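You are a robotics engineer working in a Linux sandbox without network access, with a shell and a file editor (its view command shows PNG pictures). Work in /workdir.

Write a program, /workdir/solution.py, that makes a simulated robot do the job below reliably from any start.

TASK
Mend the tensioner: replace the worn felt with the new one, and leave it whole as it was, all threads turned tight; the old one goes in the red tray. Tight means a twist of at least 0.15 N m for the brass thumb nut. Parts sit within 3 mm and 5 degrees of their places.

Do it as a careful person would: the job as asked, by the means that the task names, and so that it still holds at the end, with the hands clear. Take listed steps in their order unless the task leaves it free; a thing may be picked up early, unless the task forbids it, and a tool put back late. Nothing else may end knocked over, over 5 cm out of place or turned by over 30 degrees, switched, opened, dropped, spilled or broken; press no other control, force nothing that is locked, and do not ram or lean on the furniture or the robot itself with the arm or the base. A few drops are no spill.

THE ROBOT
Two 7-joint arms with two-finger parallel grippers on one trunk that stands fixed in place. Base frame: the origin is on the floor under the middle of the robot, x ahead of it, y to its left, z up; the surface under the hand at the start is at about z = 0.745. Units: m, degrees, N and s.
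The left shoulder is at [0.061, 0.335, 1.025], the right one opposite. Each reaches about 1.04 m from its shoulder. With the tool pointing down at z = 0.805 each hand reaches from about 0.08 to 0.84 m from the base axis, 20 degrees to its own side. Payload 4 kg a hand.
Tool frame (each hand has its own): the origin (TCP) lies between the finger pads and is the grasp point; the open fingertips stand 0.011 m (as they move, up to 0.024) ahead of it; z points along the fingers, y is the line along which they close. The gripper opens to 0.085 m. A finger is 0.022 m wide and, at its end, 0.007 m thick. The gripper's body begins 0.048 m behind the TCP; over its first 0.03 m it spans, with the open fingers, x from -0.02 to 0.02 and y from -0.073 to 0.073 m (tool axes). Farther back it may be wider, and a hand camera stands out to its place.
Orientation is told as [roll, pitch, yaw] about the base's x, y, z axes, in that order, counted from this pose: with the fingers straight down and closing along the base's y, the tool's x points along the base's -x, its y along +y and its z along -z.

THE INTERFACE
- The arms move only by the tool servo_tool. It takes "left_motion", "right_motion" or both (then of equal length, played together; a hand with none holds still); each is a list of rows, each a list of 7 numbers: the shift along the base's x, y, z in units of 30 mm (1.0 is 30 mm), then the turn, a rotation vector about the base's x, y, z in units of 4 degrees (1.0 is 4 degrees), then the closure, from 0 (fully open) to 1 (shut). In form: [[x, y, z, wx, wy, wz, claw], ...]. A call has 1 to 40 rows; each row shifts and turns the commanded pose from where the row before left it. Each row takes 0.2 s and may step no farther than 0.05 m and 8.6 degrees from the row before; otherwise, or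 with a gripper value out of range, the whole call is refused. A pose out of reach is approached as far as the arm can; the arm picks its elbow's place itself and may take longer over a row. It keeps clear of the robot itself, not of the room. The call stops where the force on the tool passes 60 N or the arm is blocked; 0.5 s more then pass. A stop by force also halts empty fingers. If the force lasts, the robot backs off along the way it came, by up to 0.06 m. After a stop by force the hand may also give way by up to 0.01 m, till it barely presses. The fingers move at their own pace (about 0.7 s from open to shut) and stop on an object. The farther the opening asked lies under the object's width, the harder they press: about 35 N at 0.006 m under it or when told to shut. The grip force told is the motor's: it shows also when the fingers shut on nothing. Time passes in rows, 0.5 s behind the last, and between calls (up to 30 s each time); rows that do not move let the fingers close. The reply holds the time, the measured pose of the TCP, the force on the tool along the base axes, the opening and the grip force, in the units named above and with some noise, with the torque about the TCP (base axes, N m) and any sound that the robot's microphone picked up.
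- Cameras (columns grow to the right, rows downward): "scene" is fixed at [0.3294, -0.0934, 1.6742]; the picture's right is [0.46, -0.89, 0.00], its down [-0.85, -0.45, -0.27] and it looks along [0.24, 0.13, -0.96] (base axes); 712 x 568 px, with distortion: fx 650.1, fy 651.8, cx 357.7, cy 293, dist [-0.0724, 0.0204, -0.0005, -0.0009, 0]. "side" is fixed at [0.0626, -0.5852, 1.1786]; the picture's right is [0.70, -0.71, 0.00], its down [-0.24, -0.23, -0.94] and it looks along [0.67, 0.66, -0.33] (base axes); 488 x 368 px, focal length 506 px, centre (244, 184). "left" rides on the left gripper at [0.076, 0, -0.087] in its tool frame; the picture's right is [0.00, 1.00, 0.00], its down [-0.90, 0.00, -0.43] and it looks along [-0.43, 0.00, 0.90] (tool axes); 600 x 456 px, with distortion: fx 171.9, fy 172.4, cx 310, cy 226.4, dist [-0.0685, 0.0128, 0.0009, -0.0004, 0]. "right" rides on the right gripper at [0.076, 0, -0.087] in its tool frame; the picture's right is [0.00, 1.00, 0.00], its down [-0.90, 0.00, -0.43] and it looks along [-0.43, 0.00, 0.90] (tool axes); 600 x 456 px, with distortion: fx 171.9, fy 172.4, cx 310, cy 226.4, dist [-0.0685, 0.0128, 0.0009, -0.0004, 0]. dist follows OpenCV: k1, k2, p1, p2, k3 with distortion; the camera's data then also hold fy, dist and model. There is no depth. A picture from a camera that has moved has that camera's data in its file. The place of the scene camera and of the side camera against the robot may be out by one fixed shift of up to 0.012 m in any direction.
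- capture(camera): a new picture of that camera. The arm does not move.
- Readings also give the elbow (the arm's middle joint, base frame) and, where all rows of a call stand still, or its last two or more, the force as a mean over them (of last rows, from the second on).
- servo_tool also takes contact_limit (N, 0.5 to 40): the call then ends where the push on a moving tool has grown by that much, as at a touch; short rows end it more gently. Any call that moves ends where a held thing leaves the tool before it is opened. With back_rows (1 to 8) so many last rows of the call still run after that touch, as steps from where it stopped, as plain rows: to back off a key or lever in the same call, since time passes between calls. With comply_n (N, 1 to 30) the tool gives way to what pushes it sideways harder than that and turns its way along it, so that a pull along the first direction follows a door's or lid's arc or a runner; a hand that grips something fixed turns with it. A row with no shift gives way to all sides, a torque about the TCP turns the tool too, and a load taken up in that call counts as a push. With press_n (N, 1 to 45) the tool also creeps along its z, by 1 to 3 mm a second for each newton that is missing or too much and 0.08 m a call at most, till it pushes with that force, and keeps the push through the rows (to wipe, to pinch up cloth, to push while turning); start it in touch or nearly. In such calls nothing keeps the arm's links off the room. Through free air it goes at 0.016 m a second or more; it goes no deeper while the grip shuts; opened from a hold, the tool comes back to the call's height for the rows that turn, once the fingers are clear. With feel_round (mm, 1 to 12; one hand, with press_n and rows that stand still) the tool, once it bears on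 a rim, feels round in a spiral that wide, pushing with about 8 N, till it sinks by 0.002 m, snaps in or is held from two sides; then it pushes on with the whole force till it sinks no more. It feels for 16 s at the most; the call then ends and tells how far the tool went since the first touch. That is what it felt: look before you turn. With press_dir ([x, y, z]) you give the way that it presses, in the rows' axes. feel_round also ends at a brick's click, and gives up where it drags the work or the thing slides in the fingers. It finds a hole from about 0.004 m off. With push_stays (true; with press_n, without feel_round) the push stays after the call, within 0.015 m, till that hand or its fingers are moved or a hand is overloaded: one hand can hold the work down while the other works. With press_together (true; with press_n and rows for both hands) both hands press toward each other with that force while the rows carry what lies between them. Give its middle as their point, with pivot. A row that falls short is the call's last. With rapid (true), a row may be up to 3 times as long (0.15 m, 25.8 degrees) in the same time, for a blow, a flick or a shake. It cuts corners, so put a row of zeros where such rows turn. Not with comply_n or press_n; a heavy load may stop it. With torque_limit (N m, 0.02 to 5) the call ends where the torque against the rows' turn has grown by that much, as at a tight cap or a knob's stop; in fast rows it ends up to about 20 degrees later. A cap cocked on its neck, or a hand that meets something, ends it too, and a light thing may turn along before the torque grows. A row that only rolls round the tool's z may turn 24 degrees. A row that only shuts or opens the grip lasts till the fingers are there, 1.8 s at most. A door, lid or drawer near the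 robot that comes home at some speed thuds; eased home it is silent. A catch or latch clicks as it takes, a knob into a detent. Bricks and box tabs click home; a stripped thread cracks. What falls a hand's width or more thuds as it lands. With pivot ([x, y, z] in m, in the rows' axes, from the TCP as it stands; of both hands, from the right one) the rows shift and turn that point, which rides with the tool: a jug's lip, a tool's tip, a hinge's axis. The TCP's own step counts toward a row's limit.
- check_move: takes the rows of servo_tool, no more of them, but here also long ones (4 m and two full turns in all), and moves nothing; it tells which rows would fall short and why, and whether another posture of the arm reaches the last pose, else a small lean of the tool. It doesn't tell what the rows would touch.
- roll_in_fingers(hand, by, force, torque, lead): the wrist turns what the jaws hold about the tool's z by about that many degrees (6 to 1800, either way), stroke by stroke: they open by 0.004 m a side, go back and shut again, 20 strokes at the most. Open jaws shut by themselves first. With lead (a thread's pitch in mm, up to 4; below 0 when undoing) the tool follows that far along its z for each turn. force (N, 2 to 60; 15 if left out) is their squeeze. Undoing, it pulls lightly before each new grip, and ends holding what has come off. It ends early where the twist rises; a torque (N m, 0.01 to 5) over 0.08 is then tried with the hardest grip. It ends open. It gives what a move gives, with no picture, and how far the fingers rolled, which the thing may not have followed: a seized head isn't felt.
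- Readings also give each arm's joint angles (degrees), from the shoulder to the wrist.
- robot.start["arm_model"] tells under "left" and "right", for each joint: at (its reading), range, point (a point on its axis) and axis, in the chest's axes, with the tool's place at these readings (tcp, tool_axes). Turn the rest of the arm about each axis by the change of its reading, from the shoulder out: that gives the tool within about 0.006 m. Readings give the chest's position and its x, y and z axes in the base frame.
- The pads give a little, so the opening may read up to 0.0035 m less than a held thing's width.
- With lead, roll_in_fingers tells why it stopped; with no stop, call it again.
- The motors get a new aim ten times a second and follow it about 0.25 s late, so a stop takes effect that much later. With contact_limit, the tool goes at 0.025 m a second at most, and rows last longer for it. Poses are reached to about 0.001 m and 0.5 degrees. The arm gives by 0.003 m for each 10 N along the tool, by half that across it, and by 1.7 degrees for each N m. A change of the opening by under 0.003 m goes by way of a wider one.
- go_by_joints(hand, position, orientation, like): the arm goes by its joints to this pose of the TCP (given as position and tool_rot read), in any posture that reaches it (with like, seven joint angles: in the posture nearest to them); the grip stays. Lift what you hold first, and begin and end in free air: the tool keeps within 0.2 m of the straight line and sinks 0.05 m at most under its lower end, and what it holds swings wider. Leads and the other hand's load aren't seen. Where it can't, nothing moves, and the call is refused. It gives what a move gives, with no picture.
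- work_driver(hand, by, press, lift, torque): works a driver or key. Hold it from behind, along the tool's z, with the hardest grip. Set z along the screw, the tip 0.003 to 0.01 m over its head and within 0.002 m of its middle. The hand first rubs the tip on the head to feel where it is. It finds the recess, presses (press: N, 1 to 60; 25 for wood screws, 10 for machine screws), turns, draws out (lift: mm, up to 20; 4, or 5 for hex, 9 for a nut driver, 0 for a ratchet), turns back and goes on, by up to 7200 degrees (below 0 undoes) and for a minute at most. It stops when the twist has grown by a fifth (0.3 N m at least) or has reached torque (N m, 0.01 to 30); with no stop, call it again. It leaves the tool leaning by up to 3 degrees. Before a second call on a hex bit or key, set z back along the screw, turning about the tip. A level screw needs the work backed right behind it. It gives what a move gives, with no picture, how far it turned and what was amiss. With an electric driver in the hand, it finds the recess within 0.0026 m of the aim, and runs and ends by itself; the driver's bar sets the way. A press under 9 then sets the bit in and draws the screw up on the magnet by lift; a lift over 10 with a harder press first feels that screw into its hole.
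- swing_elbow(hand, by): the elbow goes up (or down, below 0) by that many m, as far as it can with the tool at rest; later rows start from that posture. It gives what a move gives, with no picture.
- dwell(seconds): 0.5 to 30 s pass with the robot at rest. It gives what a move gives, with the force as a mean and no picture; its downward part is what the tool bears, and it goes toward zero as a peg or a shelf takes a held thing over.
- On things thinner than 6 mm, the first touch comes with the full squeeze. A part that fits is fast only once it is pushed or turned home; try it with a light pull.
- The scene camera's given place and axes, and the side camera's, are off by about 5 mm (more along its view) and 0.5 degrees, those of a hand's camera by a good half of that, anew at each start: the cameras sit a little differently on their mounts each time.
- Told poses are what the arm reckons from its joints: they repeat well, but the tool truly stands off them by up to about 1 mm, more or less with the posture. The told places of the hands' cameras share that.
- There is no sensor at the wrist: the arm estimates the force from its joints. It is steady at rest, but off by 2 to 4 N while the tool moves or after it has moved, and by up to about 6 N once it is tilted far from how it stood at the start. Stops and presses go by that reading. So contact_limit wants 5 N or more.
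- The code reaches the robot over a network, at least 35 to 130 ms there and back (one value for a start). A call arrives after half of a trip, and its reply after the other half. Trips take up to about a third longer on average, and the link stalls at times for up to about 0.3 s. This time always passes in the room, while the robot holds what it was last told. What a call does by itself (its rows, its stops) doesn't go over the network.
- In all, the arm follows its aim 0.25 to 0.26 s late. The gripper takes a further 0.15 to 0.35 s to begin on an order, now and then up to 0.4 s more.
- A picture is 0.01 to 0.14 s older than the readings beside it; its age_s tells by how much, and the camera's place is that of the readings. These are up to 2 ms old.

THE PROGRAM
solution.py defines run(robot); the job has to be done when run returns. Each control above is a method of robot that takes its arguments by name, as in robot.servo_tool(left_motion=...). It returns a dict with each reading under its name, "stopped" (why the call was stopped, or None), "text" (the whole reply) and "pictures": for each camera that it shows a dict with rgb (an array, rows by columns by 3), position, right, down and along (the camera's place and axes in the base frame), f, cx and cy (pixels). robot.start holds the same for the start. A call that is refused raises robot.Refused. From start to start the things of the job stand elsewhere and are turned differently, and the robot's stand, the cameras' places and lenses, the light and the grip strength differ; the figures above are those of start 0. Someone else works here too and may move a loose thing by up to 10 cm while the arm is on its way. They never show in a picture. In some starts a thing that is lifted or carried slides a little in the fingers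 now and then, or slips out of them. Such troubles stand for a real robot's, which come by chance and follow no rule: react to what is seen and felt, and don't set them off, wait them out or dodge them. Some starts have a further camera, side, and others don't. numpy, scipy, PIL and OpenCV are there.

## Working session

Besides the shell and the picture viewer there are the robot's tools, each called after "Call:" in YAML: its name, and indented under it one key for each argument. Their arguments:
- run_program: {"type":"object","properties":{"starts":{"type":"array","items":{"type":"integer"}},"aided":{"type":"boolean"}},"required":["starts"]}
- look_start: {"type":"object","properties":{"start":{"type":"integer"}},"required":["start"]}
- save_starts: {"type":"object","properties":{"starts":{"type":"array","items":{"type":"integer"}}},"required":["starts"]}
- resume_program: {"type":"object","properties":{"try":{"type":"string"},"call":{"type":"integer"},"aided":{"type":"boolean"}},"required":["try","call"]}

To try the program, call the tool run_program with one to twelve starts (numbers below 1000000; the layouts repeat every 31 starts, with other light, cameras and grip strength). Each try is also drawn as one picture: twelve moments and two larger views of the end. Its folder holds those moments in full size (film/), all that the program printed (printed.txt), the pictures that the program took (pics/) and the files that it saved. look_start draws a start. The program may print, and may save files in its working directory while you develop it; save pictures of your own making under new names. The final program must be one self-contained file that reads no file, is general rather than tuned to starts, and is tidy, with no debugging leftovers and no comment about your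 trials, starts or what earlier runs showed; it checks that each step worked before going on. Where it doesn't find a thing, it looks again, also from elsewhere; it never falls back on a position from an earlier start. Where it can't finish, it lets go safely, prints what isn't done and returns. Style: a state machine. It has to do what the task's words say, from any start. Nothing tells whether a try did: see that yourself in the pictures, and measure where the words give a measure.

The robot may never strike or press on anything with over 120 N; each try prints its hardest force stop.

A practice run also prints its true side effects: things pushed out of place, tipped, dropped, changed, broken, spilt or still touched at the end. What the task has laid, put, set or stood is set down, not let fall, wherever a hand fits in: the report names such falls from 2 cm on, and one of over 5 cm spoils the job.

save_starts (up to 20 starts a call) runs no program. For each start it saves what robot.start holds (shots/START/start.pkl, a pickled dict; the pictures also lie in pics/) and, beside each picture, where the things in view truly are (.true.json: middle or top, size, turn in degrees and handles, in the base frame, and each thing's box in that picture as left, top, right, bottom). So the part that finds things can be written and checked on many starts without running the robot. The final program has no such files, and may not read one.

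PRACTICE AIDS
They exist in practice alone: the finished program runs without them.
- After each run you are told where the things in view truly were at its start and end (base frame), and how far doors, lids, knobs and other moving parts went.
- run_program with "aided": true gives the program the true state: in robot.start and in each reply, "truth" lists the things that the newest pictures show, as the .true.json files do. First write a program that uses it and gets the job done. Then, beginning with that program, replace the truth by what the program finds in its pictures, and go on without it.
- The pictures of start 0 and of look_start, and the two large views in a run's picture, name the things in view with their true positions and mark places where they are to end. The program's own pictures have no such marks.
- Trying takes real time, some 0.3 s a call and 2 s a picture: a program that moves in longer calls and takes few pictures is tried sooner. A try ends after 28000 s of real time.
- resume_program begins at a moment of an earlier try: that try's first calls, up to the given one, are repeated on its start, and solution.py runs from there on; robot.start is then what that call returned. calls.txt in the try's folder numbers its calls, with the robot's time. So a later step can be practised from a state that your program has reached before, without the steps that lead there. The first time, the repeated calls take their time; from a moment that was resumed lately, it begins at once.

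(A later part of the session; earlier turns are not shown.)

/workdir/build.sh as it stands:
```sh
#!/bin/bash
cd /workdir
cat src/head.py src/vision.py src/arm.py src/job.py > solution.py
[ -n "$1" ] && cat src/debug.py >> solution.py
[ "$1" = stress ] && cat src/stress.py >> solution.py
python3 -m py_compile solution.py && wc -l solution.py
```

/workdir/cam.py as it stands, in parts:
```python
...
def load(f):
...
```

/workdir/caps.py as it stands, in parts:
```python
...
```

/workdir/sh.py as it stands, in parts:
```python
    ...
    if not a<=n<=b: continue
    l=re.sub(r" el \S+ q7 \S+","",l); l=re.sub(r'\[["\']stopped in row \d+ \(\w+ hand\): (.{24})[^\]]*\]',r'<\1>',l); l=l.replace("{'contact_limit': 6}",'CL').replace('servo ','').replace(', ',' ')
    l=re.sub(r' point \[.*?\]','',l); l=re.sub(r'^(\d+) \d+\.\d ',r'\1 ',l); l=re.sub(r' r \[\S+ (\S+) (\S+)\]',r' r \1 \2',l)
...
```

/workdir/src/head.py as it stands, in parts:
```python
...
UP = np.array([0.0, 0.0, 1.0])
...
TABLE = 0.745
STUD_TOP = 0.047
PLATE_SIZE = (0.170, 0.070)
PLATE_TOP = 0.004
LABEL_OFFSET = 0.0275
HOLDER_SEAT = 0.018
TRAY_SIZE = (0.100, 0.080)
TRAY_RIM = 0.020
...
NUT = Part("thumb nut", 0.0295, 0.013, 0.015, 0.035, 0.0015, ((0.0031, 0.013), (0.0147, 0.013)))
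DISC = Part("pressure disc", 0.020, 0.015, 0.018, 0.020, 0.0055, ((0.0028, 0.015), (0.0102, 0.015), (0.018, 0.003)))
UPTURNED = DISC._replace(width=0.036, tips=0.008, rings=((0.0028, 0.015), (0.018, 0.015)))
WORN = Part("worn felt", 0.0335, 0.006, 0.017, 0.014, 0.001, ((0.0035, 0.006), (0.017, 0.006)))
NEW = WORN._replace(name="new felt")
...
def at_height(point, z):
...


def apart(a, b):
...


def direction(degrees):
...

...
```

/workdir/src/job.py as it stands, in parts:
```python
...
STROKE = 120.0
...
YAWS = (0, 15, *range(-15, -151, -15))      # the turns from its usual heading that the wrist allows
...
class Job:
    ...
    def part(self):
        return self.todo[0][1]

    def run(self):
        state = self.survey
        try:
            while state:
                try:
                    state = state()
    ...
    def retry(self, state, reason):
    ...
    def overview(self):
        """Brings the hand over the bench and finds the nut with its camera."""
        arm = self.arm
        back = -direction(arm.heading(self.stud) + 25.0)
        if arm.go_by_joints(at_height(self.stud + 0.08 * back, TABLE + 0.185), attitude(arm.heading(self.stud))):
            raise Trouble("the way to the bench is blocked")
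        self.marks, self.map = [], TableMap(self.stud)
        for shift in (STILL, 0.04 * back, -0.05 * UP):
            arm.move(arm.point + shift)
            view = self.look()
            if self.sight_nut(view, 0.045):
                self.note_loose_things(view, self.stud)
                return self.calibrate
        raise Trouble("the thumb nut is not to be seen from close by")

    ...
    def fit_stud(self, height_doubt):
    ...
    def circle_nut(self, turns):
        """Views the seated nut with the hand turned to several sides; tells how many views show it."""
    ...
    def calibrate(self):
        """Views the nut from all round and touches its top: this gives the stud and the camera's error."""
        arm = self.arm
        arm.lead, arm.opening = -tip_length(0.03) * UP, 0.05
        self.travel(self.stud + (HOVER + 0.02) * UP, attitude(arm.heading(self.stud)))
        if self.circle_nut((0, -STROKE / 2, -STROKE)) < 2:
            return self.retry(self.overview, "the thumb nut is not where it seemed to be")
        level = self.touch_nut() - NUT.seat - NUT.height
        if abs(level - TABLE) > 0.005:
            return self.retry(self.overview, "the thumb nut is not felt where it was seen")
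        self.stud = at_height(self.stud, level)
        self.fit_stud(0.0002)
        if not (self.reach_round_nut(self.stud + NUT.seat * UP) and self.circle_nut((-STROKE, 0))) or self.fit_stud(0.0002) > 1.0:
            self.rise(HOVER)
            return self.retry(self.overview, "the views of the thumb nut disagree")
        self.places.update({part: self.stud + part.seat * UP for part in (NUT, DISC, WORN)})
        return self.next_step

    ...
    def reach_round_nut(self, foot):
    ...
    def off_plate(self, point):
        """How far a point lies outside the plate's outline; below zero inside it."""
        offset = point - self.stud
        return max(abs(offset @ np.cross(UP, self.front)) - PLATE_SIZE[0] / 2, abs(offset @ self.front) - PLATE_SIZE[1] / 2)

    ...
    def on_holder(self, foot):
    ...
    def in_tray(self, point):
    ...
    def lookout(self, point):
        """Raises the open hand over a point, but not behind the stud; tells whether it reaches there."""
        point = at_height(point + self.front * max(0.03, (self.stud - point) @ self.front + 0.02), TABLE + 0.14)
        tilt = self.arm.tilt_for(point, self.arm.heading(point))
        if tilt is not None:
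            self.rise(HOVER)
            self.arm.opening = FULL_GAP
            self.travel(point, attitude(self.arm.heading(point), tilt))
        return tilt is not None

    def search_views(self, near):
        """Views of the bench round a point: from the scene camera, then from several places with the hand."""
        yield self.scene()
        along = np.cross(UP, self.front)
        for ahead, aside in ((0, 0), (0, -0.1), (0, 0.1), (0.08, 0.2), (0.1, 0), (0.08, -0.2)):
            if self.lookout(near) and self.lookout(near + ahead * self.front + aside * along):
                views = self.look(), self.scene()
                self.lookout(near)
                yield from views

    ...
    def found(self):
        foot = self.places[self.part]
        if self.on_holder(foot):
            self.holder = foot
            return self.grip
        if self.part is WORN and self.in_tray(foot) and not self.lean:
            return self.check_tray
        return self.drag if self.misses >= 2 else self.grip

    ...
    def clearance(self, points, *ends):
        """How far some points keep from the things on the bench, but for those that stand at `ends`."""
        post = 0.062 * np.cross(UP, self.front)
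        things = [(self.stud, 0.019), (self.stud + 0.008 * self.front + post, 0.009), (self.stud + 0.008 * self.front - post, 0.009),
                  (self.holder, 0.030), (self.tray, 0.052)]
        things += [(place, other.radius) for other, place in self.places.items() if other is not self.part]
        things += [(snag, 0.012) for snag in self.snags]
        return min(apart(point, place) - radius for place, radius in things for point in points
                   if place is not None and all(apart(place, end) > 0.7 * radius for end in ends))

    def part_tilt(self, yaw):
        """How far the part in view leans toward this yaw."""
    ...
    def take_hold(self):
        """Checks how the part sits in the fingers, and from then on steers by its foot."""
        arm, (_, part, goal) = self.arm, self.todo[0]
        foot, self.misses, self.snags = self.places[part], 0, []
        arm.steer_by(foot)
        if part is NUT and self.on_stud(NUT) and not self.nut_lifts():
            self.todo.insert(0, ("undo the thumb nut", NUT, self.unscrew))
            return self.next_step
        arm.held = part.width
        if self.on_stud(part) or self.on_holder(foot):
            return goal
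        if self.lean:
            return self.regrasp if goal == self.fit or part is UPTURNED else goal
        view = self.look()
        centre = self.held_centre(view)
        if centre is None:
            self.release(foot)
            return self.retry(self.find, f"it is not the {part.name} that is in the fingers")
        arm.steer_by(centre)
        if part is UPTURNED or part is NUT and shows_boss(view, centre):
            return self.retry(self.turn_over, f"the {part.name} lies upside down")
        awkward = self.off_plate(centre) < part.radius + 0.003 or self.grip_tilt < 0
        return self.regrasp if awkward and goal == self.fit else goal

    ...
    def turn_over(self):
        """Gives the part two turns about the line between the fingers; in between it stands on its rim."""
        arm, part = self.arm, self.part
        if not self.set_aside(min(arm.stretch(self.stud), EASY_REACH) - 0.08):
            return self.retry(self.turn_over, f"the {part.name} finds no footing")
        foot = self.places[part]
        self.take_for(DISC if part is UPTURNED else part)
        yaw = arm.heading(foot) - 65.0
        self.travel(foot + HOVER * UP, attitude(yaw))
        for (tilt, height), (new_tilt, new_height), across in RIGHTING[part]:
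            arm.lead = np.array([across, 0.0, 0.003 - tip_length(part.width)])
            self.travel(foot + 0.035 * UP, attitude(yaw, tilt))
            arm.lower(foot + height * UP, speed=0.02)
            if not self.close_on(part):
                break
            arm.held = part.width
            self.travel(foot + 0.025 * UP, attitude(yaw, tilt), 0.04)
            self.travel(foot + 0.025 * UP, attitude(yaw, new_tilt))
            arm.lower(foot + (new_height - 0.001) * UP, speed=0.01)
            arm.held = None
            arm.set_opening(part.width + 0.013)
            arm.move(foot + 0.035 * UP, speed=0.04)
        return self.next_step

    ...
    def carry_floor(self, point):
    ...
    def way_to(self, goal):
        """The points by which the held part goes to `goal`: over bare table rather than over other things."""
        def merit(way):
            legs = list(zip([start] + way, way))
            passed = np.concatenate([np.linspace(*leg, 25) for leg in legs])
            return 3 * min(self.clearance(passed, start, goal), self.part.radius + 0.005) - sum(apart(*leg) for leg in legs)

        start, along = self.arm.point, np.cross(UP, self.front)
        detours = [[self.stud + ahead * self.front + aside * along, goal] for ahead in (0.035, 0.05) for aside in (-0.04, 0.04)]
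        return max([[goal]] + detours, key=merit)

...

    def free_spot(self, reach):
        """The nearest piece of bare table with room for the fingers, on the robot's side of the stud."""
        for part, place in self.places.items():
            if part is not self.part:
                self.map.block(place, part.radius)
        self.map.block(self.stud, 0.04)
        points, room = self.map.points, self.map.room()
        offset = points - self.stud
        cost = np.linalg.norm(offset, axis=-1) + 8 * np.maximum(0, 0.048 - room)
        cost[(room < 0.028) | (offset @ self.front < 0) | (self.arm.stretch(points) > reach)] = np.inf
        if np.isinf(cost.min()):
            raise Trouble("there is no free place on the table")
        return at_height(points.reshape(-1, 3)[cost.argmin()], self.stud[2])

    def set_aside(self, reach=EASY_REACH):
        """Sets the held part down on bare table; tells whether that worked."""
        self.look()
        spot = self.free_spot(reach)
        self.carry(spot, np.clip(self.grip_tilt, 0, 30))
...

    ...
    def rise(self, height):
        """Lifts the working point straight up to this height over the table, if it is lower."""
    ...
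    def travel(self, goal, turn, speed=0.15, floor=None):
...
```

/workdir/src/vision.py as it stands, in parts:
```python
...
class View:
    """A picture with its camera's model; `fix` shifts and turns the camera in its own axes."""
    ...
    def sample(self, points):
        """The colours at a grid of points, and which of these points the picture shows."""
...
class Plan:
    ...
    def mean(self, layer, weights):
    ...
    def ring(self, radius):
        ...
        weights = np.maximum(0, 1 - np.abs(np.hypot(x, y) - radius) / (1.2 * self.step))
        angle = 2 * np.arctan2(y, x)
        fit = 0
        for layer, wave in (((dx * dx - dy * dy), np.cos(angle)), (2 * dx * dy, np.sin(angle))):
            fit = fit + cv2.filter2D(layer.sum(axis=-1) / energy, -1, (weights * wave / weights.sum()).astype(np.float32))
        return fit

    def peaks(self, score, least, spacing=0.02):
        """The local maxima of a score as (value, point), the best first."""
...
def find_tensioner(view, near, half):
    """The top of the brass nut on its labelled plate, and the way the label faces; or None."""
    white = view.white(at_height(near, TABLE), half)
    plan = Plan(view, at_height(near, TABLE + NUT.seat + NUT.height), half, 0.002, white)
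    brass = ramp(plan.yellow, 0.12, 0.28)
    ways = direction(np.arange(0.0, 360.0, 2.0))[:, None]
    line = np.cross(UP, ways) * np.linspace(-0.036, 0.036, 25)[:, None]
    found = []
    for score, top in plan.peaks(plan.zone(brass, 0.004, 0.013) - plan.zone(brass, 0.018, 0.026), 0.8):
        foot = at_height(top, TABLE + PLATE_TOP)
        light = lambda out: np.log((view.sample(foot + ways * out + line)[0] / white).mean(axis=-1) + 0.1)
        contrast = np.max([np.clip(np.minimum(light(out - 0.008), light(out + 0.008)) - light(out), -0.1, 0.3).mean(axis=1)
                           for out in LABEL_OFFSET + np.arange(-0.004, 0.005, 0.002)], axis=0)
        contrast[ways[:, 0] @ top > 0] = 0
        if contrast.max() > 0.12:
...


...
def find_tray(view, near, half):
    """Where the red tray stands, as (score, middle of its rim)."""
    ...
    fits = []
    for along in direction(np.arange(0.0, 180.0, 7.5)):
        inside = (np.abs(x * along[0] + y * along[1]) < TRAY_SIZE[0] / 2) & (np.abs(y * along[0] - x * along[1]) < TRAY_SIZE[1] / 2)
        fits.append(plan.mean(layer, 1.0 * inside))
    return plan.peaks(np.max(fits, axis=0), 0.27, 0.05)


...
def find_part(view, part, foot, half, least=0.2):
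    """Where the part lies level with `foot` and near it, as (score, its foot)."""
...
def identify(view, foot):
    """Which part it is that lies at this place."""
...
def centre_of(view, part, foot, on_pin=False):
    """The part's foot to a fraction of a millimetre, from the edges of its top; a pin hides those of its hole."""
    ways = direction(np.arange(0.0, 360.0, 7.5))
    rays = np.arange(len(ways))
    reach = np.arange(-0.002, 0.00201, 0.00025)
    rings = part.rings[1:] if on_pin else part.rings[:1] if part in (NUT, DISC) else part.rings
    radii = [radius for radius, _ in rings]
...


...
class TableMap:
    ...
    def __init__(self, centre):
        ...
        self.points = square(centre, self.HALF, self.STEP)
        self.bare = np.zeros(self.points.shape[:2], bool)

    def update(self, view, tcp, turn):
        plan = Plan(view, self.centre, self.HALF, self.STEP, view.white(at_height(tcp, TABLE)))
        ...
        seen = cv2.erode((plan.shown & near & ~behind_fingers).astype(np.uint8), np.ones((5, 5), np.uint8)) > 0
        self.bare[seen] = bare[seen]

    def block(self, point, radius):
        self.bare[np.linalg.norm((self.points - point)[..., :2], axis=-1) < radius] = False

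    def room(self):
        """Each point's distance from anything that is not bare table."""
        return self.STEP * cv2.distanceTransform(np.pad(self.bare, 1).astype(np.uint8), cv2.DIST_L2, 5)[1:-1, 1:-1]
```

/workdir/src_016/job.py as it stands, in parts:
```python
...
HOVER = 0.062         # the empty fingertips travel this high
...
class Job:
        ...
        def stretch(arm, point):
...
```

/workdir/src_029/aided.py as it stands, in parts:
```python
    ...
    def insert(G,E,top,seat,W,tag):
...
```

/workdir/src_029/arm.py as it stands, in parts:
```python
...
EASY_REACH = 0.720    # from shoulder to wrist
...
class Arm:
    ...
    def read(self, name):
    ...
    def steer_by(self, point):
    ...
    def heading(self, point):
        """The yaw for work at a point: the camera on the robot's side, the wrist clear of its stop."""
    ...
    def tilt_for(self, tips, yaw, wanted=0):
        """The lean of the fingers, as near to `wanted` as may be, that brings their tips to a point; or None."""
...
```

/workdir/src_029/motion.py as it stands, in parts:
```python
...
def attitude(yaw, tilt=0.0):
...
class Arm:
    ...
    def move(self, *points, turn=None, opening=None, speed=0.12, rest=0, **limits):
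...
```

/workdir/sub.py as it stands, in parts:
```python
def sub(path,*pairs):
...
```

```bash
cd /workdir && f(){ sed -E 's/ el [-0-9.]+//; s/ F \[[^]]*\]//; s/ q7 [-0-9.]+//; s/stopped in row/STOP/; s/the force on the tool changed.*as was asked[^"]*//' | cut -c1-200; }; echo 48; n=$(grep -n "new felt slipped" runs/032_start48/log.txt | cut -d: -f1); sed -n "$((n-10)),$((n+22))p" runs/032_start48/log.txt | f; for s in 42 53; do echo; echo $s; n=$(grep -n "not in the fingers" runs/032_start$s/log.txt | cut -d: -f1); sed -n "$((n-14)),$((n+3))p" runs/032_start$s/log.txt | f; done; echo 47; grep -n "nut \[" runs/032_start47/log.txt | tail -42 | head -16 | f
```

```text
48
== fit new felt
206 351.7 servo 4  p [0.6455, 0.344, 0.8027] r [0.1, -0.2, -24.2] g 0.0339 42.1  new [0.646, 0.344, 0.784] t1
  -> way_to [[0.685, 0.2, 0.7452], [0.72, 0.16, 0.7452]] point [0.6459, 0.344, 0.7811]
207 352.9 servo 1  p [0.6477, 0.3362, 0.8028] r [0.1, -0.2, -24.7] g 0.0395 0.1  new [0.654, 0.33, 0.77] t80
PRINT done INJECTED DROP
== slipped new felt
208 354.1 servo 1  p [0.6477, 0.3362, 0.8029] r [0.1, -0.2, -24.7] g 0.0468 0.0 
209 355.3 servo 3  p [0.6474, 0.3355, 0.8291] r [0.1, -0.2, -24.7] g 0.0468 0.0 
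210 CAP left
  -> sightings [] point [0.6478, 0.3355, 0.8075]
PRINT the new felt slipped out; trying again
== find new felt
  -> free_pose [-24.9363, 0.0] point [0.6478, 0.3355, 0.8075]
211 356.5 servo 2  p [0.6484, 0.336, 0.8317] r [-0.3, 0.2, -25.2] g 0.0468 0.1 
212 CAP left
  -> sightings [] point [0.6483, 0.3359, 0.8071]
213 359.2 servo 10  p [0.6484, 0.336, 0.8325] r [-0.2, 0.2, -85.2] g 0.0468 0.0 
214 CAP left
215 362.1 servo 10  p [0.6485, 0.3359, 0.8324] r [-0.2, 0.1, -145.2] g 0.0468 0.1 
216 CAP left
  -> fit_lean 3 0.15 [0.6435, 0.3016, 0.7489] (160, 60)
  -> free_pose [-24.9363, 0.0] point [0.6485, 0.336, 0.8078]
217 368.0 servo 19  p [0.6483, 0.3363, 0.8321] r [0.1, -0.1, -25.1] g 0.0468 0.1 
218 CAP scene
  -> sightings [] point [0.6484, 0.3363, 0.8075]
219 369.7 servo 4  p [0.6182, 0.3362, 0.9096] r [-0.2, 0.0, -25.2] g 0.0851 0.0 
220 370.7 servo 2  p [0.6184, 0.3362, 0.9096] r [-0.2, 0.0, -25.2] g 0.0851 0.1 
221 CAP left
222 CAP scene
223 371.9 servo 2  p [0.6184, 0.3362, 0.9096] r [-0.2, 0.0, -25.2] g 0.0851 0.1 
  -> sightings [] point [0.6184, 0.3361, 0.885]
  -> sightings [] point [0.6184, 0.3361, 0.885]
224 373.4 servo 2  p [0.6184, 0.3362, 0.9096] r [-0.2, 0.0, -25.2] g 0.0851 0.1 

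42
214 346.7 servo 1  p [0.6709, 0.1592, 0.7954] r [0.2, -0.1, -40.8] g 0.0324 0.0  disc [0.67, 0.16, 0.772] t0
215 348.1 servo 4  p [0.6705, 0.1591, 0.8378] r [0.2, -0.1, -40.8] g 0.0324 0.1 
PRINT done: fit the pressure disc
== find thumb nut
  -> free_pose [-43.5009, 0.0] point [0.6702, 0.1595, 0.807]
216 349.4 servo 4  p [0.5833, 0.1603, 0.8323] r [0.1, -0.3, -43.7] g 0.0424 0.1 
217 CAP left
  -> sightings [[0.584, 0.16, 0.7449]] point [0.5834, 0.1602, 0.807]
== grip thumb nut
218 350.5 servo 2  p [0.5847, 0.1599, 0.8312] r [0.1, -0.3, -43.7] g 0.0424 0.0 
219 353.9 servo 14 {'contact_limit': 6} p [0.584, 0.1601, 0.7709] r [0.1, -0.3, -43.7] g 0.0424 0.1  nut [0.599, 0.111, 0.751] t0 y-88
220 355.0 servo 1  p [0.5845, 0.1592, 0.7706] r [0.1, -0.3, -43.7] g 0.0213 0.1 
221 356.2 servo 1  p [0.5845, 0.1592, 0.7706] r [0.1, -0.3, -43.7] g 0.0424 0.0 
222 357.7 servo 5  p [0.5853, 0.1594, 0.8322] r [0.1, -0.3, -43.7] g 0.0424 0.1 
PRINT the thumb nut is not in the fingers; trying again
== find thumb nut
  -> free_pose [-43.5166, 0.0] point [0.5854, 0.1593, 0.8069]
223 358.6 servo 2  p [0.5852, 0.1594, 0.8319] r [0.1, -0.3, -43.7] g 0.0424 0.1 

53
245 407.0 servo 1  p [0.6694, 0.1595, 0.794] r [0.0, 0.2, -40.9] g 0.032 0.2  disc [0.669, 0.16, 0.772] t0
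246 408.3 servo 4  p [0.6697, 0.1591, 0.8368] r [0.0, 0.1, -40.9] g 0.032 0.1 
PRINT done: fit the pressure disc
== find thumb nut
  -> free_pose [-36.153, 0.0] point [0.6694, 0.159, 0.8081]
247 409.9 servo 5  p [0.5826, 0.2318, 0.8325] r [-0.1, -0.2, -36.3] g 0.0432 0.0 
248 CAP left
  -> sightings [[0.582, 0.232, 0.7456]] point [0.5826, 0.2317, 0.8072]
== grip thumb nut
249 411.0 servo 2  p [0.5827, 0.2318, 0.8328] r [-0.1, -0.1, -36.3] g 0.0432 0.0 
250 414.3 servo 14 {'contact_limit': 6} p [0.583, 0.2319, 0.7704] r [-0.1, -0.1, -36.3] g 0.0432 0.0  nut [0.537, 0.32, 0.751] t0 y-94
251 415.5 servo 1  p [0.583, 0.2319, 0.7704] r [-0.1, -0.1, -36.3] g 0.022 0.0 
252 416.6 servo 1  p [0.583, 0.2319, 0.7705] r [-0.1, -0.1, -36.3] g 0.0432 0.0 
253 418.1 servo 5  p [0.5829, 0.2316, 0.8334] r [-0.1, -0.1, -36.3] g 0.0428 0.1 
PRINT the thumb nut is not in the fingers; trying again
== find thumb nut
  -> free_pose [-36.1809, 0.0] point [0.5829, 0.2315, 0.8081]
254 419.1 servo 2  p [0.5829, 0.2317, 0.8331] r [-0.1, -0.1, -36.3] g 0.0428 0.1 
47
384:242 419.6 servo 6  p [0.637, 0.1093, 0.806] r [-0.3, -0.2, -45.9] g 0.0296 23.5  nut [0.637, 0.109, 0.787] t180 y-39
386:243 421.1 servo 5  p [0.6139, 0.0421, 0.8059] r [0.1, -0.1, -53.0] g 0.0296 24.2  nut [0.614, 0.042, 0.787] t179 y-47
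387:244 422.7 servo 5 {'contact_limit': 6} p [0.6146, 0.043, 0.7862] r [0.1, -0.1, -53.0] g 0.0296 23.2  nut [0.614, 0.043, 0.768] t180 y-47
388:245 424.9 servo 11 {'contact_limit': 6} p [0.6144, 0.0425, 0.7703] r [0.1, -0.1, -53.0] g 0.0296 23.8 ["STOP 9 (left hand): "] nut [0.614, 0.043, 0.752] t180 y-47
390:247 427.3 servo 1  p [0.6143, 0.0425, 0.7702] r [0.1, -0.1, -53.0] g 0.0422 0.0  nut [0.614, 0.043, 0.751] t180 y-47
395:252 438.1 servo 1  p [0.6083, 0.0322, 0.7685] r [0.4, 54.8, -117.1] g 0.0293 19.0  nut [0.614, 0.043, 0.752] t180 y-46
396:253 439.5 servo 4  p [0.6077, 0.0321, 0.789] r [0.4, 54.8, -117.0] g 0.0293 19.7  nut [0.614, 0.043, 0.772] t180 y-46
397:254 442.9 servo 14  p [0.6229, 0.06, 0.7827] r [-0.1, -35.0, -117.6] g 0.0293 18.7  nut [0.615, 0.045, 0.77] t90 y-28
398:255 444.8 servo 7 {'contact_limit': 6} p [0.6228, 0.0591, 0.772] r [-0.1, -35.1, -117.6] g 0.0293 18.8  nut [0.615, 0.044, 0.76] t90 y-28
399:256 446.0 servo 1  p [0.6228, 0.059, 0.7709] r [-0.1, -35.0, -117.6] g 0.0429 0.0  nut [0.618, 0.042, 0.76] t90 y-28
403:260 454.4 servo 1  p [0.6051, 0.0255, 0.7685] r [0.2, 54.9, -117.4] g 0.0296 19.4  nut [0.615, 0.044, 0.76] t90 y-27
404:261 455.6 servo 3  p [0.6051, 0.0258, 0.7792] r [0.2, 54.8, -117.4] g 0.0296 18.8  nut [0.615, 0.044, 0.77] t90 y-27
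405:262 458.9 servo 14  p [0.6181, 0.0509, 0.7891] r [-0.5, -35.1, -117.4] g 0.0296 18.7  nut [0.614, 0.043, 0.768] t0 y-8
406:263 461.5 servo 10 {'contact_limit': 6} p [0.6183, 0.0505, 0.7727] r [-0.4, -35.1, -117.5] g 0.0296 18.9  nut [0.614, 0.043, 0.752] t0 y-8
407:264 462.6 servo 1  p [0.6182, 0.0507, 0.7711] r [-0.5, -35.1, -117.5] g 0.0429 0.0  nut [0.614, 0.043, 0.751] t0 y-8
418:271 474.2 servo 1  p [0.614, 0.0422, 0.7698] r [0.1, -0.2, -52.5] g 0.0289 18.6  nut [0.614, 0.043, 0.752] t1 y-8
```

```bash
cd /workdir && cat > e2.py <<'EOF'
from sub import *
sub('src/vision.py',
('''        self.bare = np.zeros(self.points.shape[:2], bool)
''','''        self.bare = np.zeros(self.points.shape[:2], bool)
        self.once_bare = self.bare.copy()
'''),
('''        self.bare[seen] = bare[seen]

    def block(self, point, radius):
        self.bare[np.linalg.norm((self.points - point)[..., :2], axis=-1) < radius] = False
''','''        self.bare[seen] = bare[seen]
        self.once_bare |= self.bare

    def within(self, point, radius):
        return np.linalg.norm((self.points - point)[..., :2], axis=-1) < radius

    def block(self, point, radius):
        self.bare &= ~self.within(point, radius)

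    def unblock(self, point, radius):
        self.bare |= self.once_bare & self.within(point, radius)
'''))
sub('src/job.py',
('''        point = at_height(point + self.front * max(0.03, (self.stud - point) @ self.front + 0.02), TABLE + 0.14)
''','''        ahead, aside = (point - self.stud) @ self.front, (point - self.stud) @ self.along
        point = self.stud + max(ahead + 0.03, 0.02) * self.front + np.clip(aside, -0.22, 0.22) * self.along + 0.14 * UP
'''),
('''"""Raises the open hand over a point, but not behind the stud; tells whether it reaches there."""''',
 '''"""Raises the open hand over a point, but neither behind the stud nor far aside; tells whether it reaches there."""'''),
('''        along = np.cross(UP, self.front)
        for ahead, aside in''','''        for ahead, aside in'''),
('''ahead * self.front + aside * along):''','''ahead * self.front + aside * self.along):'''),
('''        return self.todo[0][1]
''','''        return self.todo[0][1]

    @property
    def along(self):
        """The way of the plate's long side."""
        return np.cross(UP, self.front)
'''),
('''abs(offset @ np.cross(UP, self.front))''','''abs(offset @ self.along)'''),
('''        post = 0.062 * np.cross(UP, self.front)
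        things = [(self.stud, 0.019), (self.stud + 0.008 * self.front + post, 0.009), (self.stud + 0.008 * self.front - post, 0.009),
                  (self.holder, 0.030), (self.tray, 0.052)]
''','''        things = [(self.stud, 0.019), (self.holder, 0.030), (self.tray, 0.052)]
        things += [(self.stud + 0.008 * self.front + aside * self.along, 0.009) for aside in (-POST_OFFSET, POST_OFFSET)]
'''),
('''        start, along = self.arm.point, np.cross(UP, self.front)
        detours = [[self.stud + ahead * self.front + aside * along, goal]''','''        start = self.arm.point
        detours = [[self.stud + ahead * self.front + aside * self.along, goal]'''),
('''        arm.steer_by(centre)
        if part is UPTURNED''','''        arm.steer_by(centre)
        if not self.in_tray(centre):
            self.map.unblock(centre, part.radius + 0.02)
        if part is UPTURNED'''),
('''        if not self.set_aside(min(arm.stretch(self.stud), EASY_REACH) - 0.08):''','''        if not self.set_aside(to_turn=True):'''),
('''    def free_spot(self, reach):
        """The nearest piece of bare table with room for the fingers, on the robot's side of the stud."""
''','''    def free_spot(self, to_turn):
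        """The nearest piece of bare table with room for the fingers, on the robot's side of the stud."""
'''),
('''        offset = points - self.stud
        cost = np.linalg.norm(offset, axis=-1) + 8 * np.maximum(0, 0.048 - room)
''','''        offset, reach = points - self.stud, EASY_REACH
        cost = np.linalg.norm(offset, axis=-1) + 8 * np.maximum(0, 0.048 - room)
        if to_turn:     # the leaning hand swings the arm out to both sides, and a wall may stand beside the bench
            reach = min(self.arm.stretch(self.stud), EASY_REACH) - 0.08
            cost += 3 * np.maximum(0, offset[..., 1] * np.sign(self.arm.model.shoulder[1]) - 0.03)
'''),
('''    def set_aside(self, reach=EASY_REACH):''','''    def set_aside(self, to_turn=False):'''),
('''self.free_spot(reach)''','''self.free_spot(to_turn)'''),
('''        self.rise(HOVER)
        self.arm.move(at_height(self.arm.point + 0.1 * self.front, TABLE + 0.17))
''','''        arm = self.arm
        arm.move(at_height(arm.point, max(arm.point[2], TABLE + 0.08)), attitude(arm.yaw), speed=0.08)
        arm.move(at_height(arm.point + 0.1 * self.front, TABLE + 0.17))
'''))
sub('src/head.py',('''LABEL_OFFSET = 0.0275
''','''LABEL_OFFSET = 0.0275
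POST_OFFSET = 0.062
'''))
EOF
python3 e2.py && ./build.sh debug && grep -n "slipped out" -B8 runs/032_start46/log.txt | grep -E "servo.*(left the tool|0\.03[45][0-9] )|INJECTED" | cut -c1-160; grep -n "free_spot" runs/032_start4[3468]/log.txt runs/023_start152/log.txt | cut -c1-120; grep -m1 -n "stud" runs/023_start152/log.txt | cut -c1-200
```

```text
1369 solution.py
113-92 200.4 servo 2  p [0.6504, 0.0098, 0.824] r [0.0, 0.2, -54.1] F [1.6, -1.1, 0.9] g 0.0352 0.0 el 0.09 q7 -140.0  disc [0.671, 0.01, 0.772] t0 nut [0.602, 
114-PRINT done INJECTED DROP
151-PRINT done INJECTED DROP
176-127 252.6 servo 2  p [0.5606, -0.013, 0.8071] r [-0.3, -0.2, -60.0] F [1.5, -1.0, 0.3] g 0.0356 0.0 el 0.06 q7 -134.3  nut [0.561, -0.012, 0.751] t180 y163
177-PRINT done INJECTED DROP
202-139 267.4 servo 3  p [0.5796, 0.0225, 0.8065] r [0.0, -0.1, -56.1] F [-0.7, -1.1, 0.3] g 0.0352 0.1 el 0.08 q7 -134.3  nut [0.579, 0.021, 0.751] t180 y177
203-PRINT done INJECTED DROP
runs/032_start43/log.txt:104:  -> free_spot [0.572, 0.117, 0.7449] point [0.6699, 0.1597, 0.7859]
runs/032_start43/log.txt:130:  -> free_spot [0.551, 0.087, 0.7449] point [0.5938, 0.1409, 0.7449]
runs/032_start43/log.txt:171:  -> free_spot [0.668, 0.306, 0.7449] point [0.5517, 0.0867, 0.7449]
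runs/032_start43/log.txt:197:  -> free_spot [0.611, 0.336, 0.7449] point [0.5373, 0.0759, 0.7449]
runs/032_start43/log.txt:223:  -> free_spot [0.611, 0.336, 0.7449] point [0.5549, 0.0965, 0.7449]
runs/032_start43/log.txt:249:  -> free_spot [0.611, 0.339, 0.7449] point [0.5833, 0.1324, 0.7449]
runs/032_start43/log.txt:291:  -> free_spot [0.566, 0.084, 0.7449] point [0.6112, 0.3371, 0.7449]
runs/032_start43/log.txt:309:  -> free_spot [0.668, 0.297, 0.7449] point [0.6699, 0.1597, 0.7649]
runs/032_start43/log.txt:327:  -> free_spot [0.668, 0.3, 0.7449] point [0.6699, 0.1597, 0.7649]
runs/032_start44/log.txt:110:  -> free_spot [0.634, 0.061, 0.7451] point [0.7198, 0.0598, 0.7861]
runs/032_start44/log.txt:136:  -> free_spot [0.631, 0.133, 0.7451] point [0.6541, 0.0625, 0.7451]
runs/032_start44/log.txt:177:  -> free_spot [0.604, 0.016, 0.7451] point [0.6314, 0.1324, 0.7451]
runs/032_start44/log.txt:194:  -> free_spot [0.634, 0.085, 0.7451] point [0.7198, 0.0598, 0.7651]
runs/032_start44/log.txt:285:  -> free_spot [0.604, 0.091, 0.7451] point [0.675, 0.076, 0.7451]
runs/032_start44/log.txt:326:  -> free_spot [0.634, 0.157, 0.7451] point [0.6033, 0.0903, 0.7451]
runs/032_start44/log.txt:432:  -> free_spot [0.604, 0.091, 0.7451] point [0.6757, 0.1152, 0.7451]
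runs/032_start46/log.txt:110:  -> free_spot [0.583, 0.009, 0.7454] point [0.6708, 0.0102, 0.7864]
runs/032_start46/log.txt:136:  -> free_spot [0.547, -0.033, 0.7454] point [0.6038, 0.0096, 0.7454]
runs/032_start46/log.txt:173:  -> free_spot [0.583, 0.021, 0.7454] point [0.5427, -0.0447, 0.7454]
runs/032_start46/log.txt:199:  -> free_spot [0.592, 0.045, 0.7454] point [0.5626, -0.0121, 0.7454]
runs/032_start46/log.txt:225:  -> free_spot [0.643, 0.156, 0.7454] point [0.5805, 0.021, 0.7454]
runs/032_start48/log.txt:104:  -> free_spot [0.634, 0.161, 0.7452] point [0.72, 0.16, 0.7862]
runs/032_start48/log.txt:130:  -> free_spot [0.619, 0.119, 0.7452] point [0.6421, 0.1844, 0.7452]
runs/032_start48/log.txt:171:  -> free_spot [0.634, 0.191, 0.7452] point [0.6193, 0.1193, 0.7452]
runs/032_start48/log.txt:196:  -> free_spot [0.634, 0.251, 0.7452] point [0.6346, 0.1771, 0.7452]
runs/032_start48/log.txt:221:  -> free_spot [0.718, 0.299, 0.7452] point [0.6349, 0.2135, 0.7452]
runs/032_start48/log.txt:238:  -> free_spot [0.634, 0.161, 0.7452] point [0.72, 0.16, 0.7652]
runs/023_start152/log.txt:104:  -> free_spot [0.63, -0.191, 0.745] point [0.6933, -0.2543, 0.786]
runs/023_start152/log.txt:130:  -> free_spot [0.582, -0.239, 0.745] point [0.6332, -0.1967, 0.745]
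runs/023_start152/log.txt:153:  -> free_spot [0.582, -0.239, 0.745] point [0.6329, -0.1958, 0.745]
runs/023_start152/log.txt:190:  -> free_spot [0.609, -0.344, 0.745] point [0.5824, -0.2393, 0.745]
runs/023_start152/log.txt:230:  -> free_spot [0.603, -0.218, 0.745] point [0.6095, -0.345, 0.745]
runs/023_start152/log.txt:271:  -> free_spot [0.561, -0.269, 0.745] point [0.6038, -0.2177, 0.745]
runs/023_start152/log.txt:296:  -> free_spot [0.561, -0.275, 0.745] point [0.6014, -0.221, 0.745]
runs/023_start152/log.txt:313:  -> free_spot [0.63, -0.191, 0.745] point [0.6933, -0.2543, 0.765]
runs/023_start152/log.txt:362:  -> free_spot [0.612, -0.347, 0.745] point [0.6931, -0.2536, 0.7979]
8:  -> fit_stud 0.0012 point [0.6045, -0.27, 0.9295] fix [-0.1, -0.11, 0.04, -0.01, 0.0, 0.0] stud [0.6952, -0.2532, 0.745]
```

```bash
cd /workdir && python3 resume2.py 032_start46:139
```

```text
1369 solution.py
```

Call:
resume_program:
  try: "032_start46"
  call: 139
  aided: true

```text
start 46: the program ran to its end; ended at 356 s after 52 calls; force stops 0; side effects: none; picture: runs/033_start46/film.png
truly, at the start (base frame, m): new felt middle [0.563, 0.117, 0.766], turned -115.0 degrees; sprung pressure disc middle [0.67, 0.01, 0.772], turned -90.0 degrees; brass thumb nut middle [0.67, 0.01, 0.786], turned -90.0 degrees; worn felt middle [0.67, 0.01, 0.762], turned -90.0 degrees; scrap dish top [0.62, -0.22, 0.749], turned -90.0 degrees; coil turns tester middle [0.615, -0.442, 0.802], turned 0.0 degrees; tester power slider middle [0.565, -0.52, 0.783], slid to 0.0 (shut 0.0, open 0.018); red tray middle [0.62, -0.22, 0.755], turned -90.0 degrees; felt holder middle [0.563, 0.117, 0.759], turned -115.0 degrees; blue test button middle [0.639, -0.52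, 0.776], slid to -0.0 (shut 0.0, open 0.003); tensioner leaflet middle [0.852, -0.008, 0.878], turned -101.0 degrees
truly, at the end (base frame, m): new felt middle [0.563, 0.117, 0.766], turned -115.0 degrees; sprung pressure disc middle [0.671, 0.01, 0.772], turned -90.0 degrees; brass thumb nut middle [0.67, 0.148, 0.751], turned 140.0 degrees; worn felt middle [0.671, 0.01, 0.762], turned -90.0 degrees; scrap dish top [0.62, -0.22, 0.749], turned -90.0 degrees; felt holder middle [0.563, 0.117, 0.759], turned -115.0 degrees; tensioner leaflet middle [0.852, -0.008, 0.878], turned -101.0 degrees; tester power slider middle [0.565, -0.52, 0.783], slid to 0.0 (shut 0.0, open 0.018); coil turns tester middle [0.615, -0.442, 0.802], turned 0.0 degrees; red tray middle [0.62, -0.22, 0.755], turned -90.0 degrees; blue test button middle [0.639, -0.52, 0.776], slid to -0.0 (shut 0.0, open 0.003)
truly, parts that move: tester power slider slides from 0 (shut) to 18 (open) mm: 0 at the start, 0 to 0 on the way, 0 at the end; blue test button slides from 0 (shut) to 3 (open) mm: -0 at the start, -0 to -0 on the way, -0 at the end
the thumb nut slipped out; trying again
the thumb nut lies upside down; trying again
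left 0 setbacks 2
```

```bash
cd /workdir && grep -E "free_spot|PRINT|leant" runs/033_start46/log.txt | cut -c1-200; grep -o " el [-0-9.]*" runs/033_start46/log.txt | sort -k2 -n | tail -1
```

```text
PRINT the thumb nut slipped out; trying again
PRINT the thumb nut lies upside down; trying again
  -> free_spot [0.5328, 0.0402, 0.7454] point [0.5803, 0.021, 0.7454]
  -> free_spot [0.6708, 0.1482, 0.7454] point [0.534, 0.0401, 0.7454]
PRINT done: take the thumb nut off
 el 0.27
```

```bash
cd /workdir && cat > e3.py <<'EOF'
from sub import *
sub('src/job.py',
('''        if self.part is WORN and self.in_tray(foot) and not self.lean:
''','''        if self.part is WORN and self.tray is None:
            return self.retry(self.seek_tray, "the red tray has gone")
        if self.part is WORN and self.in_tray(foot) and not self.lean:
'''))
EOF
python3 e3.py; ./build.sh; awk 'length>120{print FILENAME":"FNR": "$0}' src/head.py src/vision.py src/arm.py src/job.py; python3 -m pyflakes solution.py 2>&1 | head; for n in $(grep -oE "^[A-Z_]+ =|def [a-z_]+" solution.py | sed -E 's/ =//; s/def //' | sort -u); do c=$(grep -cw "$n" solution.py); [ $c -lt 2 ] && echo unused $n; done
```

```text
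1306 solution.py
src/vision.py:99:             fit = fit + cv2.filter2D(layer.sum(axis=-1) / energy, -1, (weights * wave / weights.sum()).astype(np.float32))
src/vision.py:121:         contrast = np.max([np.clip(np.minimum(light(out - 0.008), light(out + 0.008)) - light(out), -0.1, 0.3).mean(axis=1)
src/vision.py:148:         inside = (np.abs(x * along[0] + y * along[1]) < TRAY_SIZE[0] / 2) & (np.abs(y * along[0] - x * along[1]) < TRAY_SIZE[1] / 2)
src/vision.py:181:     return [(score, point - part.height * UP) for score, point in top.peaks(scores, least, 0.01) if apart(point, foot) <= half]
src/vision.py:199:     return max((NUT, DISC, WORN, NEW), key=lambda part: max([0] + [score for score, _ in find_part(view, part, foot, 0.014)]))
src/vision.py:225:         misfit = lambda x: np.concatenate([np.linalg.norm(edge - x[:2], axis=1) - size for edge, size in zip(edges, x[2:])])
src/arm.py:21:     return float(np.interp(gap, [0.0, 0.021, 0.035, 0.047, 0.059, 0.085], [0.0241, 0.0243, 0.0235, 0.0220, 0.0196, 0.0113]))
src/arm.py:59:         return turn @ self.tcp + shift, Rotation.from_matrix(turn @ self.tool @ np.diag([-1.0, 1.0, -1.0])), np.degrees(lean)
src/job.py:183:         if not (self.reach_round_nut(self.stud + NUT.seat * UP) and self.circle_nut((-STROKE, 0))) or self.fit_stud(0.0002) > 1.0:
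src/job.py:332:         """Raises the open hand over a point, but neither behind the stud nor far aside; tells whether it reaches there."""
src/job.py:431:         tips = part.tips if self.lean else -0.002 if self.on_holder(foot) else part.tips + 0.011 * np.sin(np.radians(abs(tilt)))
src/job.py:440:         things += [(self.stud + 0.008 * self.front + aside * self.along, 0.009) for aside in (-POST_OFFSET, POST_OFFSET)]
src/job.py:463:         return max(((yaw, self.arm.tilt_for(above, yaw, self.part_tilt(yaw))) for yaw in usual + np.array(YAWS)), key=merit)
src/job.py:491:         ways = [way for way in direction(np.arange(0.0, 360.0, 15.0)) if -0.02 < (foot + 0.03 * way - self.stud) @ self.front < 0.11]
src/job.py:585:             return 3 * min(self.clearance(passed, start, goal), self.part.radius + 0.005) - sum(apart(*leg) for leg in legs)
src/job.py:588:         detours = [[self.stud + ahead * self.front + aside * self.along, goal] for ahead in (0.035, 0.05) for aside in (-0.04, 0.04)]
src/job.py:604:             self.travel(at_height(point, self.carry_floor(point) + sag), attitude(arm.heading(point), tilt), 0.1, self.carry_floor)
python3.13: No module named pyflakes
unused STUD_TOP
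```

```bash
cd /workdir && cp -r src src_033 && cat > e4.py <<'EOF'
from sub import *
sub('src/head.py',('STUD_TOP = 0.047\n',''),
('''UPTURNED = DISC._replace(width=0.036, tips=0.008, rings=((0.0028, 0.015), (0.018, 0.015)))''',
 '''UPTURNED = DISC._replace(width=0.036, tips=0.008, rings=((0.0028, 0.015), (0.018, 0.015)))      # the disc, upside down'''))
sub('src/vision.py',
('''        angle = 2 * np.arctan2(y, x)
        fit = 0
        for layer, wave in (((dx * dx - dy * dy), np.cos(angle)), (2 * dx * dy, np.sin(angle))):
            fit = fit + cv2.filter2D(layer.sum(axis=-1) / energy, -1, (weights * wave / weights.sum()).astype(np.float32))
        return fit
''','''        weights, angle = weights / weights.sum(), 2 * np.arctan2(y, x)
        return sum(cv2.filter2D(layer.sum(axis=-1) / energy, -1, (weights * wave).astype(np.float32))
                   for layer, wave in ((dx * dx - dy * dy, np.cos(angle)), (2 * dx * dy, np.sin(angle))))
'''),
('''    """The top of the brass nut on its labelled plate, and the way the label faces; or None."""
''','''    """The top of the brass nut on its labelled plate, and the way the label faces; or None."""
    def label_contrast(foot, out):
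        """For each way from the stud, how much darker a strip across it is than the plate on both its sides."""
        inner, strip, outer = (np.log((view.sample(foot + ways * (out + shift) + line)[0] / white).mean(axis=-1) + 0.1)
                               for shift in (-0.008, 0, 0.008))
        return np.clip(np.minimum(inner, outer) - strip, -0.1, 0.3).mean(axis=1)

'''),
('''        light = lambda out: np.log((view.sample(foot + ways * out + line)[0] / white).mean(axis=-1) + 0.1)
        contrast = np.max([np.clip(np.minimum(light(out - 0.008), light(out + 0.008)) - light(out), -0.1, 0.3).mean(axis=1)
                           for out in LABEL_OFFSET + np.arange(-0.004, 0.005, 0.002)], axis=0)
''','''        contrast = np.max([label_contrast(foot, out) for out in LABEL_OFFSET + np.arange(-0.004, 0.005, 0.002)], axis=0)
'''),
('''    for along in direction(np.arange(0.0, 180.0, 7.5)):
        inside = (np.abs(x * along[0] + y * along[1]) < TRAY_SIZE[0] / 2) & (np.abs(y * along[0] - x * along[1]) < TRAY_SIZE[1] / 2)
''','''    for cos, sin, _ in direction(np.arange(0.0, 180.0, 7.5)):
        inside = (np.abs(x * cos + y * sin) < TRAY_SIZE[0] / 2) & (np.abs(y * cos - x * sin) < TRAY_SIZE[1] / 2)
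'''),
('''    return [(score, point - part.height * UP) for score, point in top.peaks(scores, least, 0.01) if apart(point, foot) <= half]
''','''    return [(score, point - part.height * UP) for score, point in top.peaks(scores, least, 0.01)
            if apart(point, foot) <= half]
'''),
('''    return max((NUT, DISC, WORN, NEW), key=lambda part: max([0] + [score for score, _ in find_part(view, part, foot, 0.014)]))
''','''    def best_score(part):
        return max((score for score, _ in find_part(view, part, foot, 0.014)), default=0)

    return max((NUT, DISC, WORN, NEW), key=best_score)
'''),
('''a pin hides those of its hole."""
''','''a pin hides those of its hole."""
    def misfit(x):
        return np.concatenate([np.linalg.norm(edge - x[:2], axis=1) - size for edge, size in zip(edges, x[2:])])

'''),
('''        misfit = lambda x: np.concatenate([np.linalg.norm(edge - x[:2], axis=1) - size for edge, size in zip(edges, x[2:])])
''',''))
sub('src/arm.py',
('''    return float(np.interp(gap, [0.0, 0.021, 0.035, 0.047, 0.059, 0.085], [0.0241, 0.0243, 0.0235, 0.0220, 0.0196, 0.0113]))
''','''    return float(np.interp(gap, [0.0, 0.021, 0.035, 0.047, 0.059, 0.085],
                           [0.0241, 0.0243, 0.0235, 0.0220, 0.0196, 0.0113]))
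'''),
('''        return turn @ self.tcp + shift, Rotation.from_matrix(turn @ self.tool @ np.diag([-1.0, 1.0, -1.0])), np.degrees(lean)
''','''        tool_turn = Rotation.from_matrix(turn @ self.tool @ np.diag([-1.0, 1.0, -1.0]))
        return turn @ self.tcp + shift, tool_turn, np.degrees(lean)
'''))
sub('src/job.py',
('''        if not (self.reach_round_nut(self.stud + NUT.seat * UP) and self.circle_nut((-STROKE, 0))) or self.fit_stud(0.0002) > 1.0:
''','''        seen_close = self.reach_round_nut(self.stud + NUT.seat * UP) and self.circle_nut((-STROKE, 0))
        if not seen_close or self.fit_stud(0.0002) > 1.0:
'''),
('''"""Raises the open hand over a point, but neither behind the stud nor far aside; tells whether it reaches there."""''',
 '''"""Raises the open hand over a point, but not behind the stud or far aside; tells whether it reaches there."""'''),
('''        tips = part.tips if self.lean else -0.002 if self.on_holder(foot) else part.tips + 0.011 * np.sin(np.radians(abs(tilt)))
''','''        tips = part.tips
        if not self.lean:
            tips = -0.002 if self.on_holder(foot) else tips + 0.011 * np.sin(np.radians(abs(tilt)))
'''),
('''        things += [(self.stud + 0.008 * self.front + aside * self.along, 0.009) for aside in (-POST_OFFSET, POST_OFFSET)]
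''','''        things += [(self.beside_stud(0.008, aside), 0.009) for aside in (-POST_OFFSET, POST_OFFSET)]
'''),
('''        return np.cross(UP, self.front)
''','''        return np.cross(UP, self.front)

    def beside_stud(self, ahead, aside):
        return self.stud + ahead * self.front + aside * self.along
'''),
('''        point = self.stud + max(ahead + 0.03, 0.02) * self.front + np.clip(aside, -0.22, 0.22) * self.along + 0.14 * UP
''','''        point = self.beside_stud(max(ahead + 0.03, 0.02), np.clip(aside, -0.22, 0.22)) + 0.14 * UP
'''),
('''        return max(((yaw, self.arm.tilt_for(above, yaw, self.part_tilt(yaw))) for yaw in usual + np.array(YAWS)), key=merit)
''','''        poses = [(yaw, self.arm.tilt_for(above, yaw, self.part_tilt(yaw))) for yaw in usual + np.array(YAWS)]
        return max(poses, key=merit)
'''),
('''        ways = [way for way in direction(np.arange(0.0, 360.0, 15.0)) if -0.02 < (foot + 0.03 * way - self.stud) @ self.front < 0.11]
''','''        ways = [way for way in direction(np.arange(0.0, 360.0, 15.0))
                if -0.02 < (foot + 0.03 * way - self.stud) @ self.front < 0.11]
'''),
('''            return 3 * min(self.clearance(passed, start, goal), self.part.radius + 0.005) - sum(apart(*leg) for leg in legs)
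''','''            room = min(self.clearance(passed, start, goal), self.part.radius + 0.005)
            return 3 * room - sum(apart(*leg) for leg in legs)
'''),
('''[[self.stud + ahead * self.front + aside * self.along, goal] for ahead''','''[[self.beside_stud(ahead, aside), goal] for ahead'''),
('''            self.travel(at_height(point, self.carry_floor(point) + sag), attitude(arm.heading(point), tilt), 0.1, self.carry_floor)
''','''            above = at_height(point, self.carry_floor(point) + sag)
            self.travel(above, attitude(arm.heading(point), tilt), 0.1, self.carry_floor)
'''))
EOF
python3 e4.py; ./build.sh; awk 'length>120{print FILENAME":"FNR": "$0}' solution.py
cat > v/same.py <<'EOF'
import sys,pickle,glob,numpy as np
sys.path.insert(0,'/workdir')
def mod(d,n):
    src=''.join(open('/workdir/%s/%s.py'%(d,k)).read()+'\n\n' for k in ('head','vision','arm','job'))
    m=type(sys)(n); sys.modules[n]=m; exec(compile(src,n,'exec'),m.__dict__); return m
A,B=mod('src_033','A'),mod('src','B')
worst=0
for f in sorted(glob.glob('/workdir/shots/*/start.pkl'))[:12]:
    s=pickle.load(open(f,'rb')); out=[]
    for M in (A,B):
        v=M.View(s['pictures']['scene']); t=M.find_tensioner(v,M.BENCH,0.5)
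        if t is None: out.append(np.zeros(1)); continue
        tr=M.find_tray(v,t[0],0.4); foot=t[0]-M.NUT.height*M.UP
        out.append(np.r_[t[0],t[1],tr[0][1] if tr else [0]*3,M.centre_of(v,M.NUT,foot),[x[0] for x in M.find_part(v,M.NUT,foot,0.02)][:1],len(M.identify(v,foot).name)])
    worst=max(worst,np.abs(out[0]-out[1]).max())
print(worst)
EOF
python3 v/same.py
```

```text
1325 solution.py
0
```

```bash
cd /workdir && ./build.sh && grep -cE "truth|debug|pickle|open\(" solution.py; md5sum solution.py
```

```text
1325 solution.py
0
402e2d97018f179cd205bc11b376e1d9  solution.py
```

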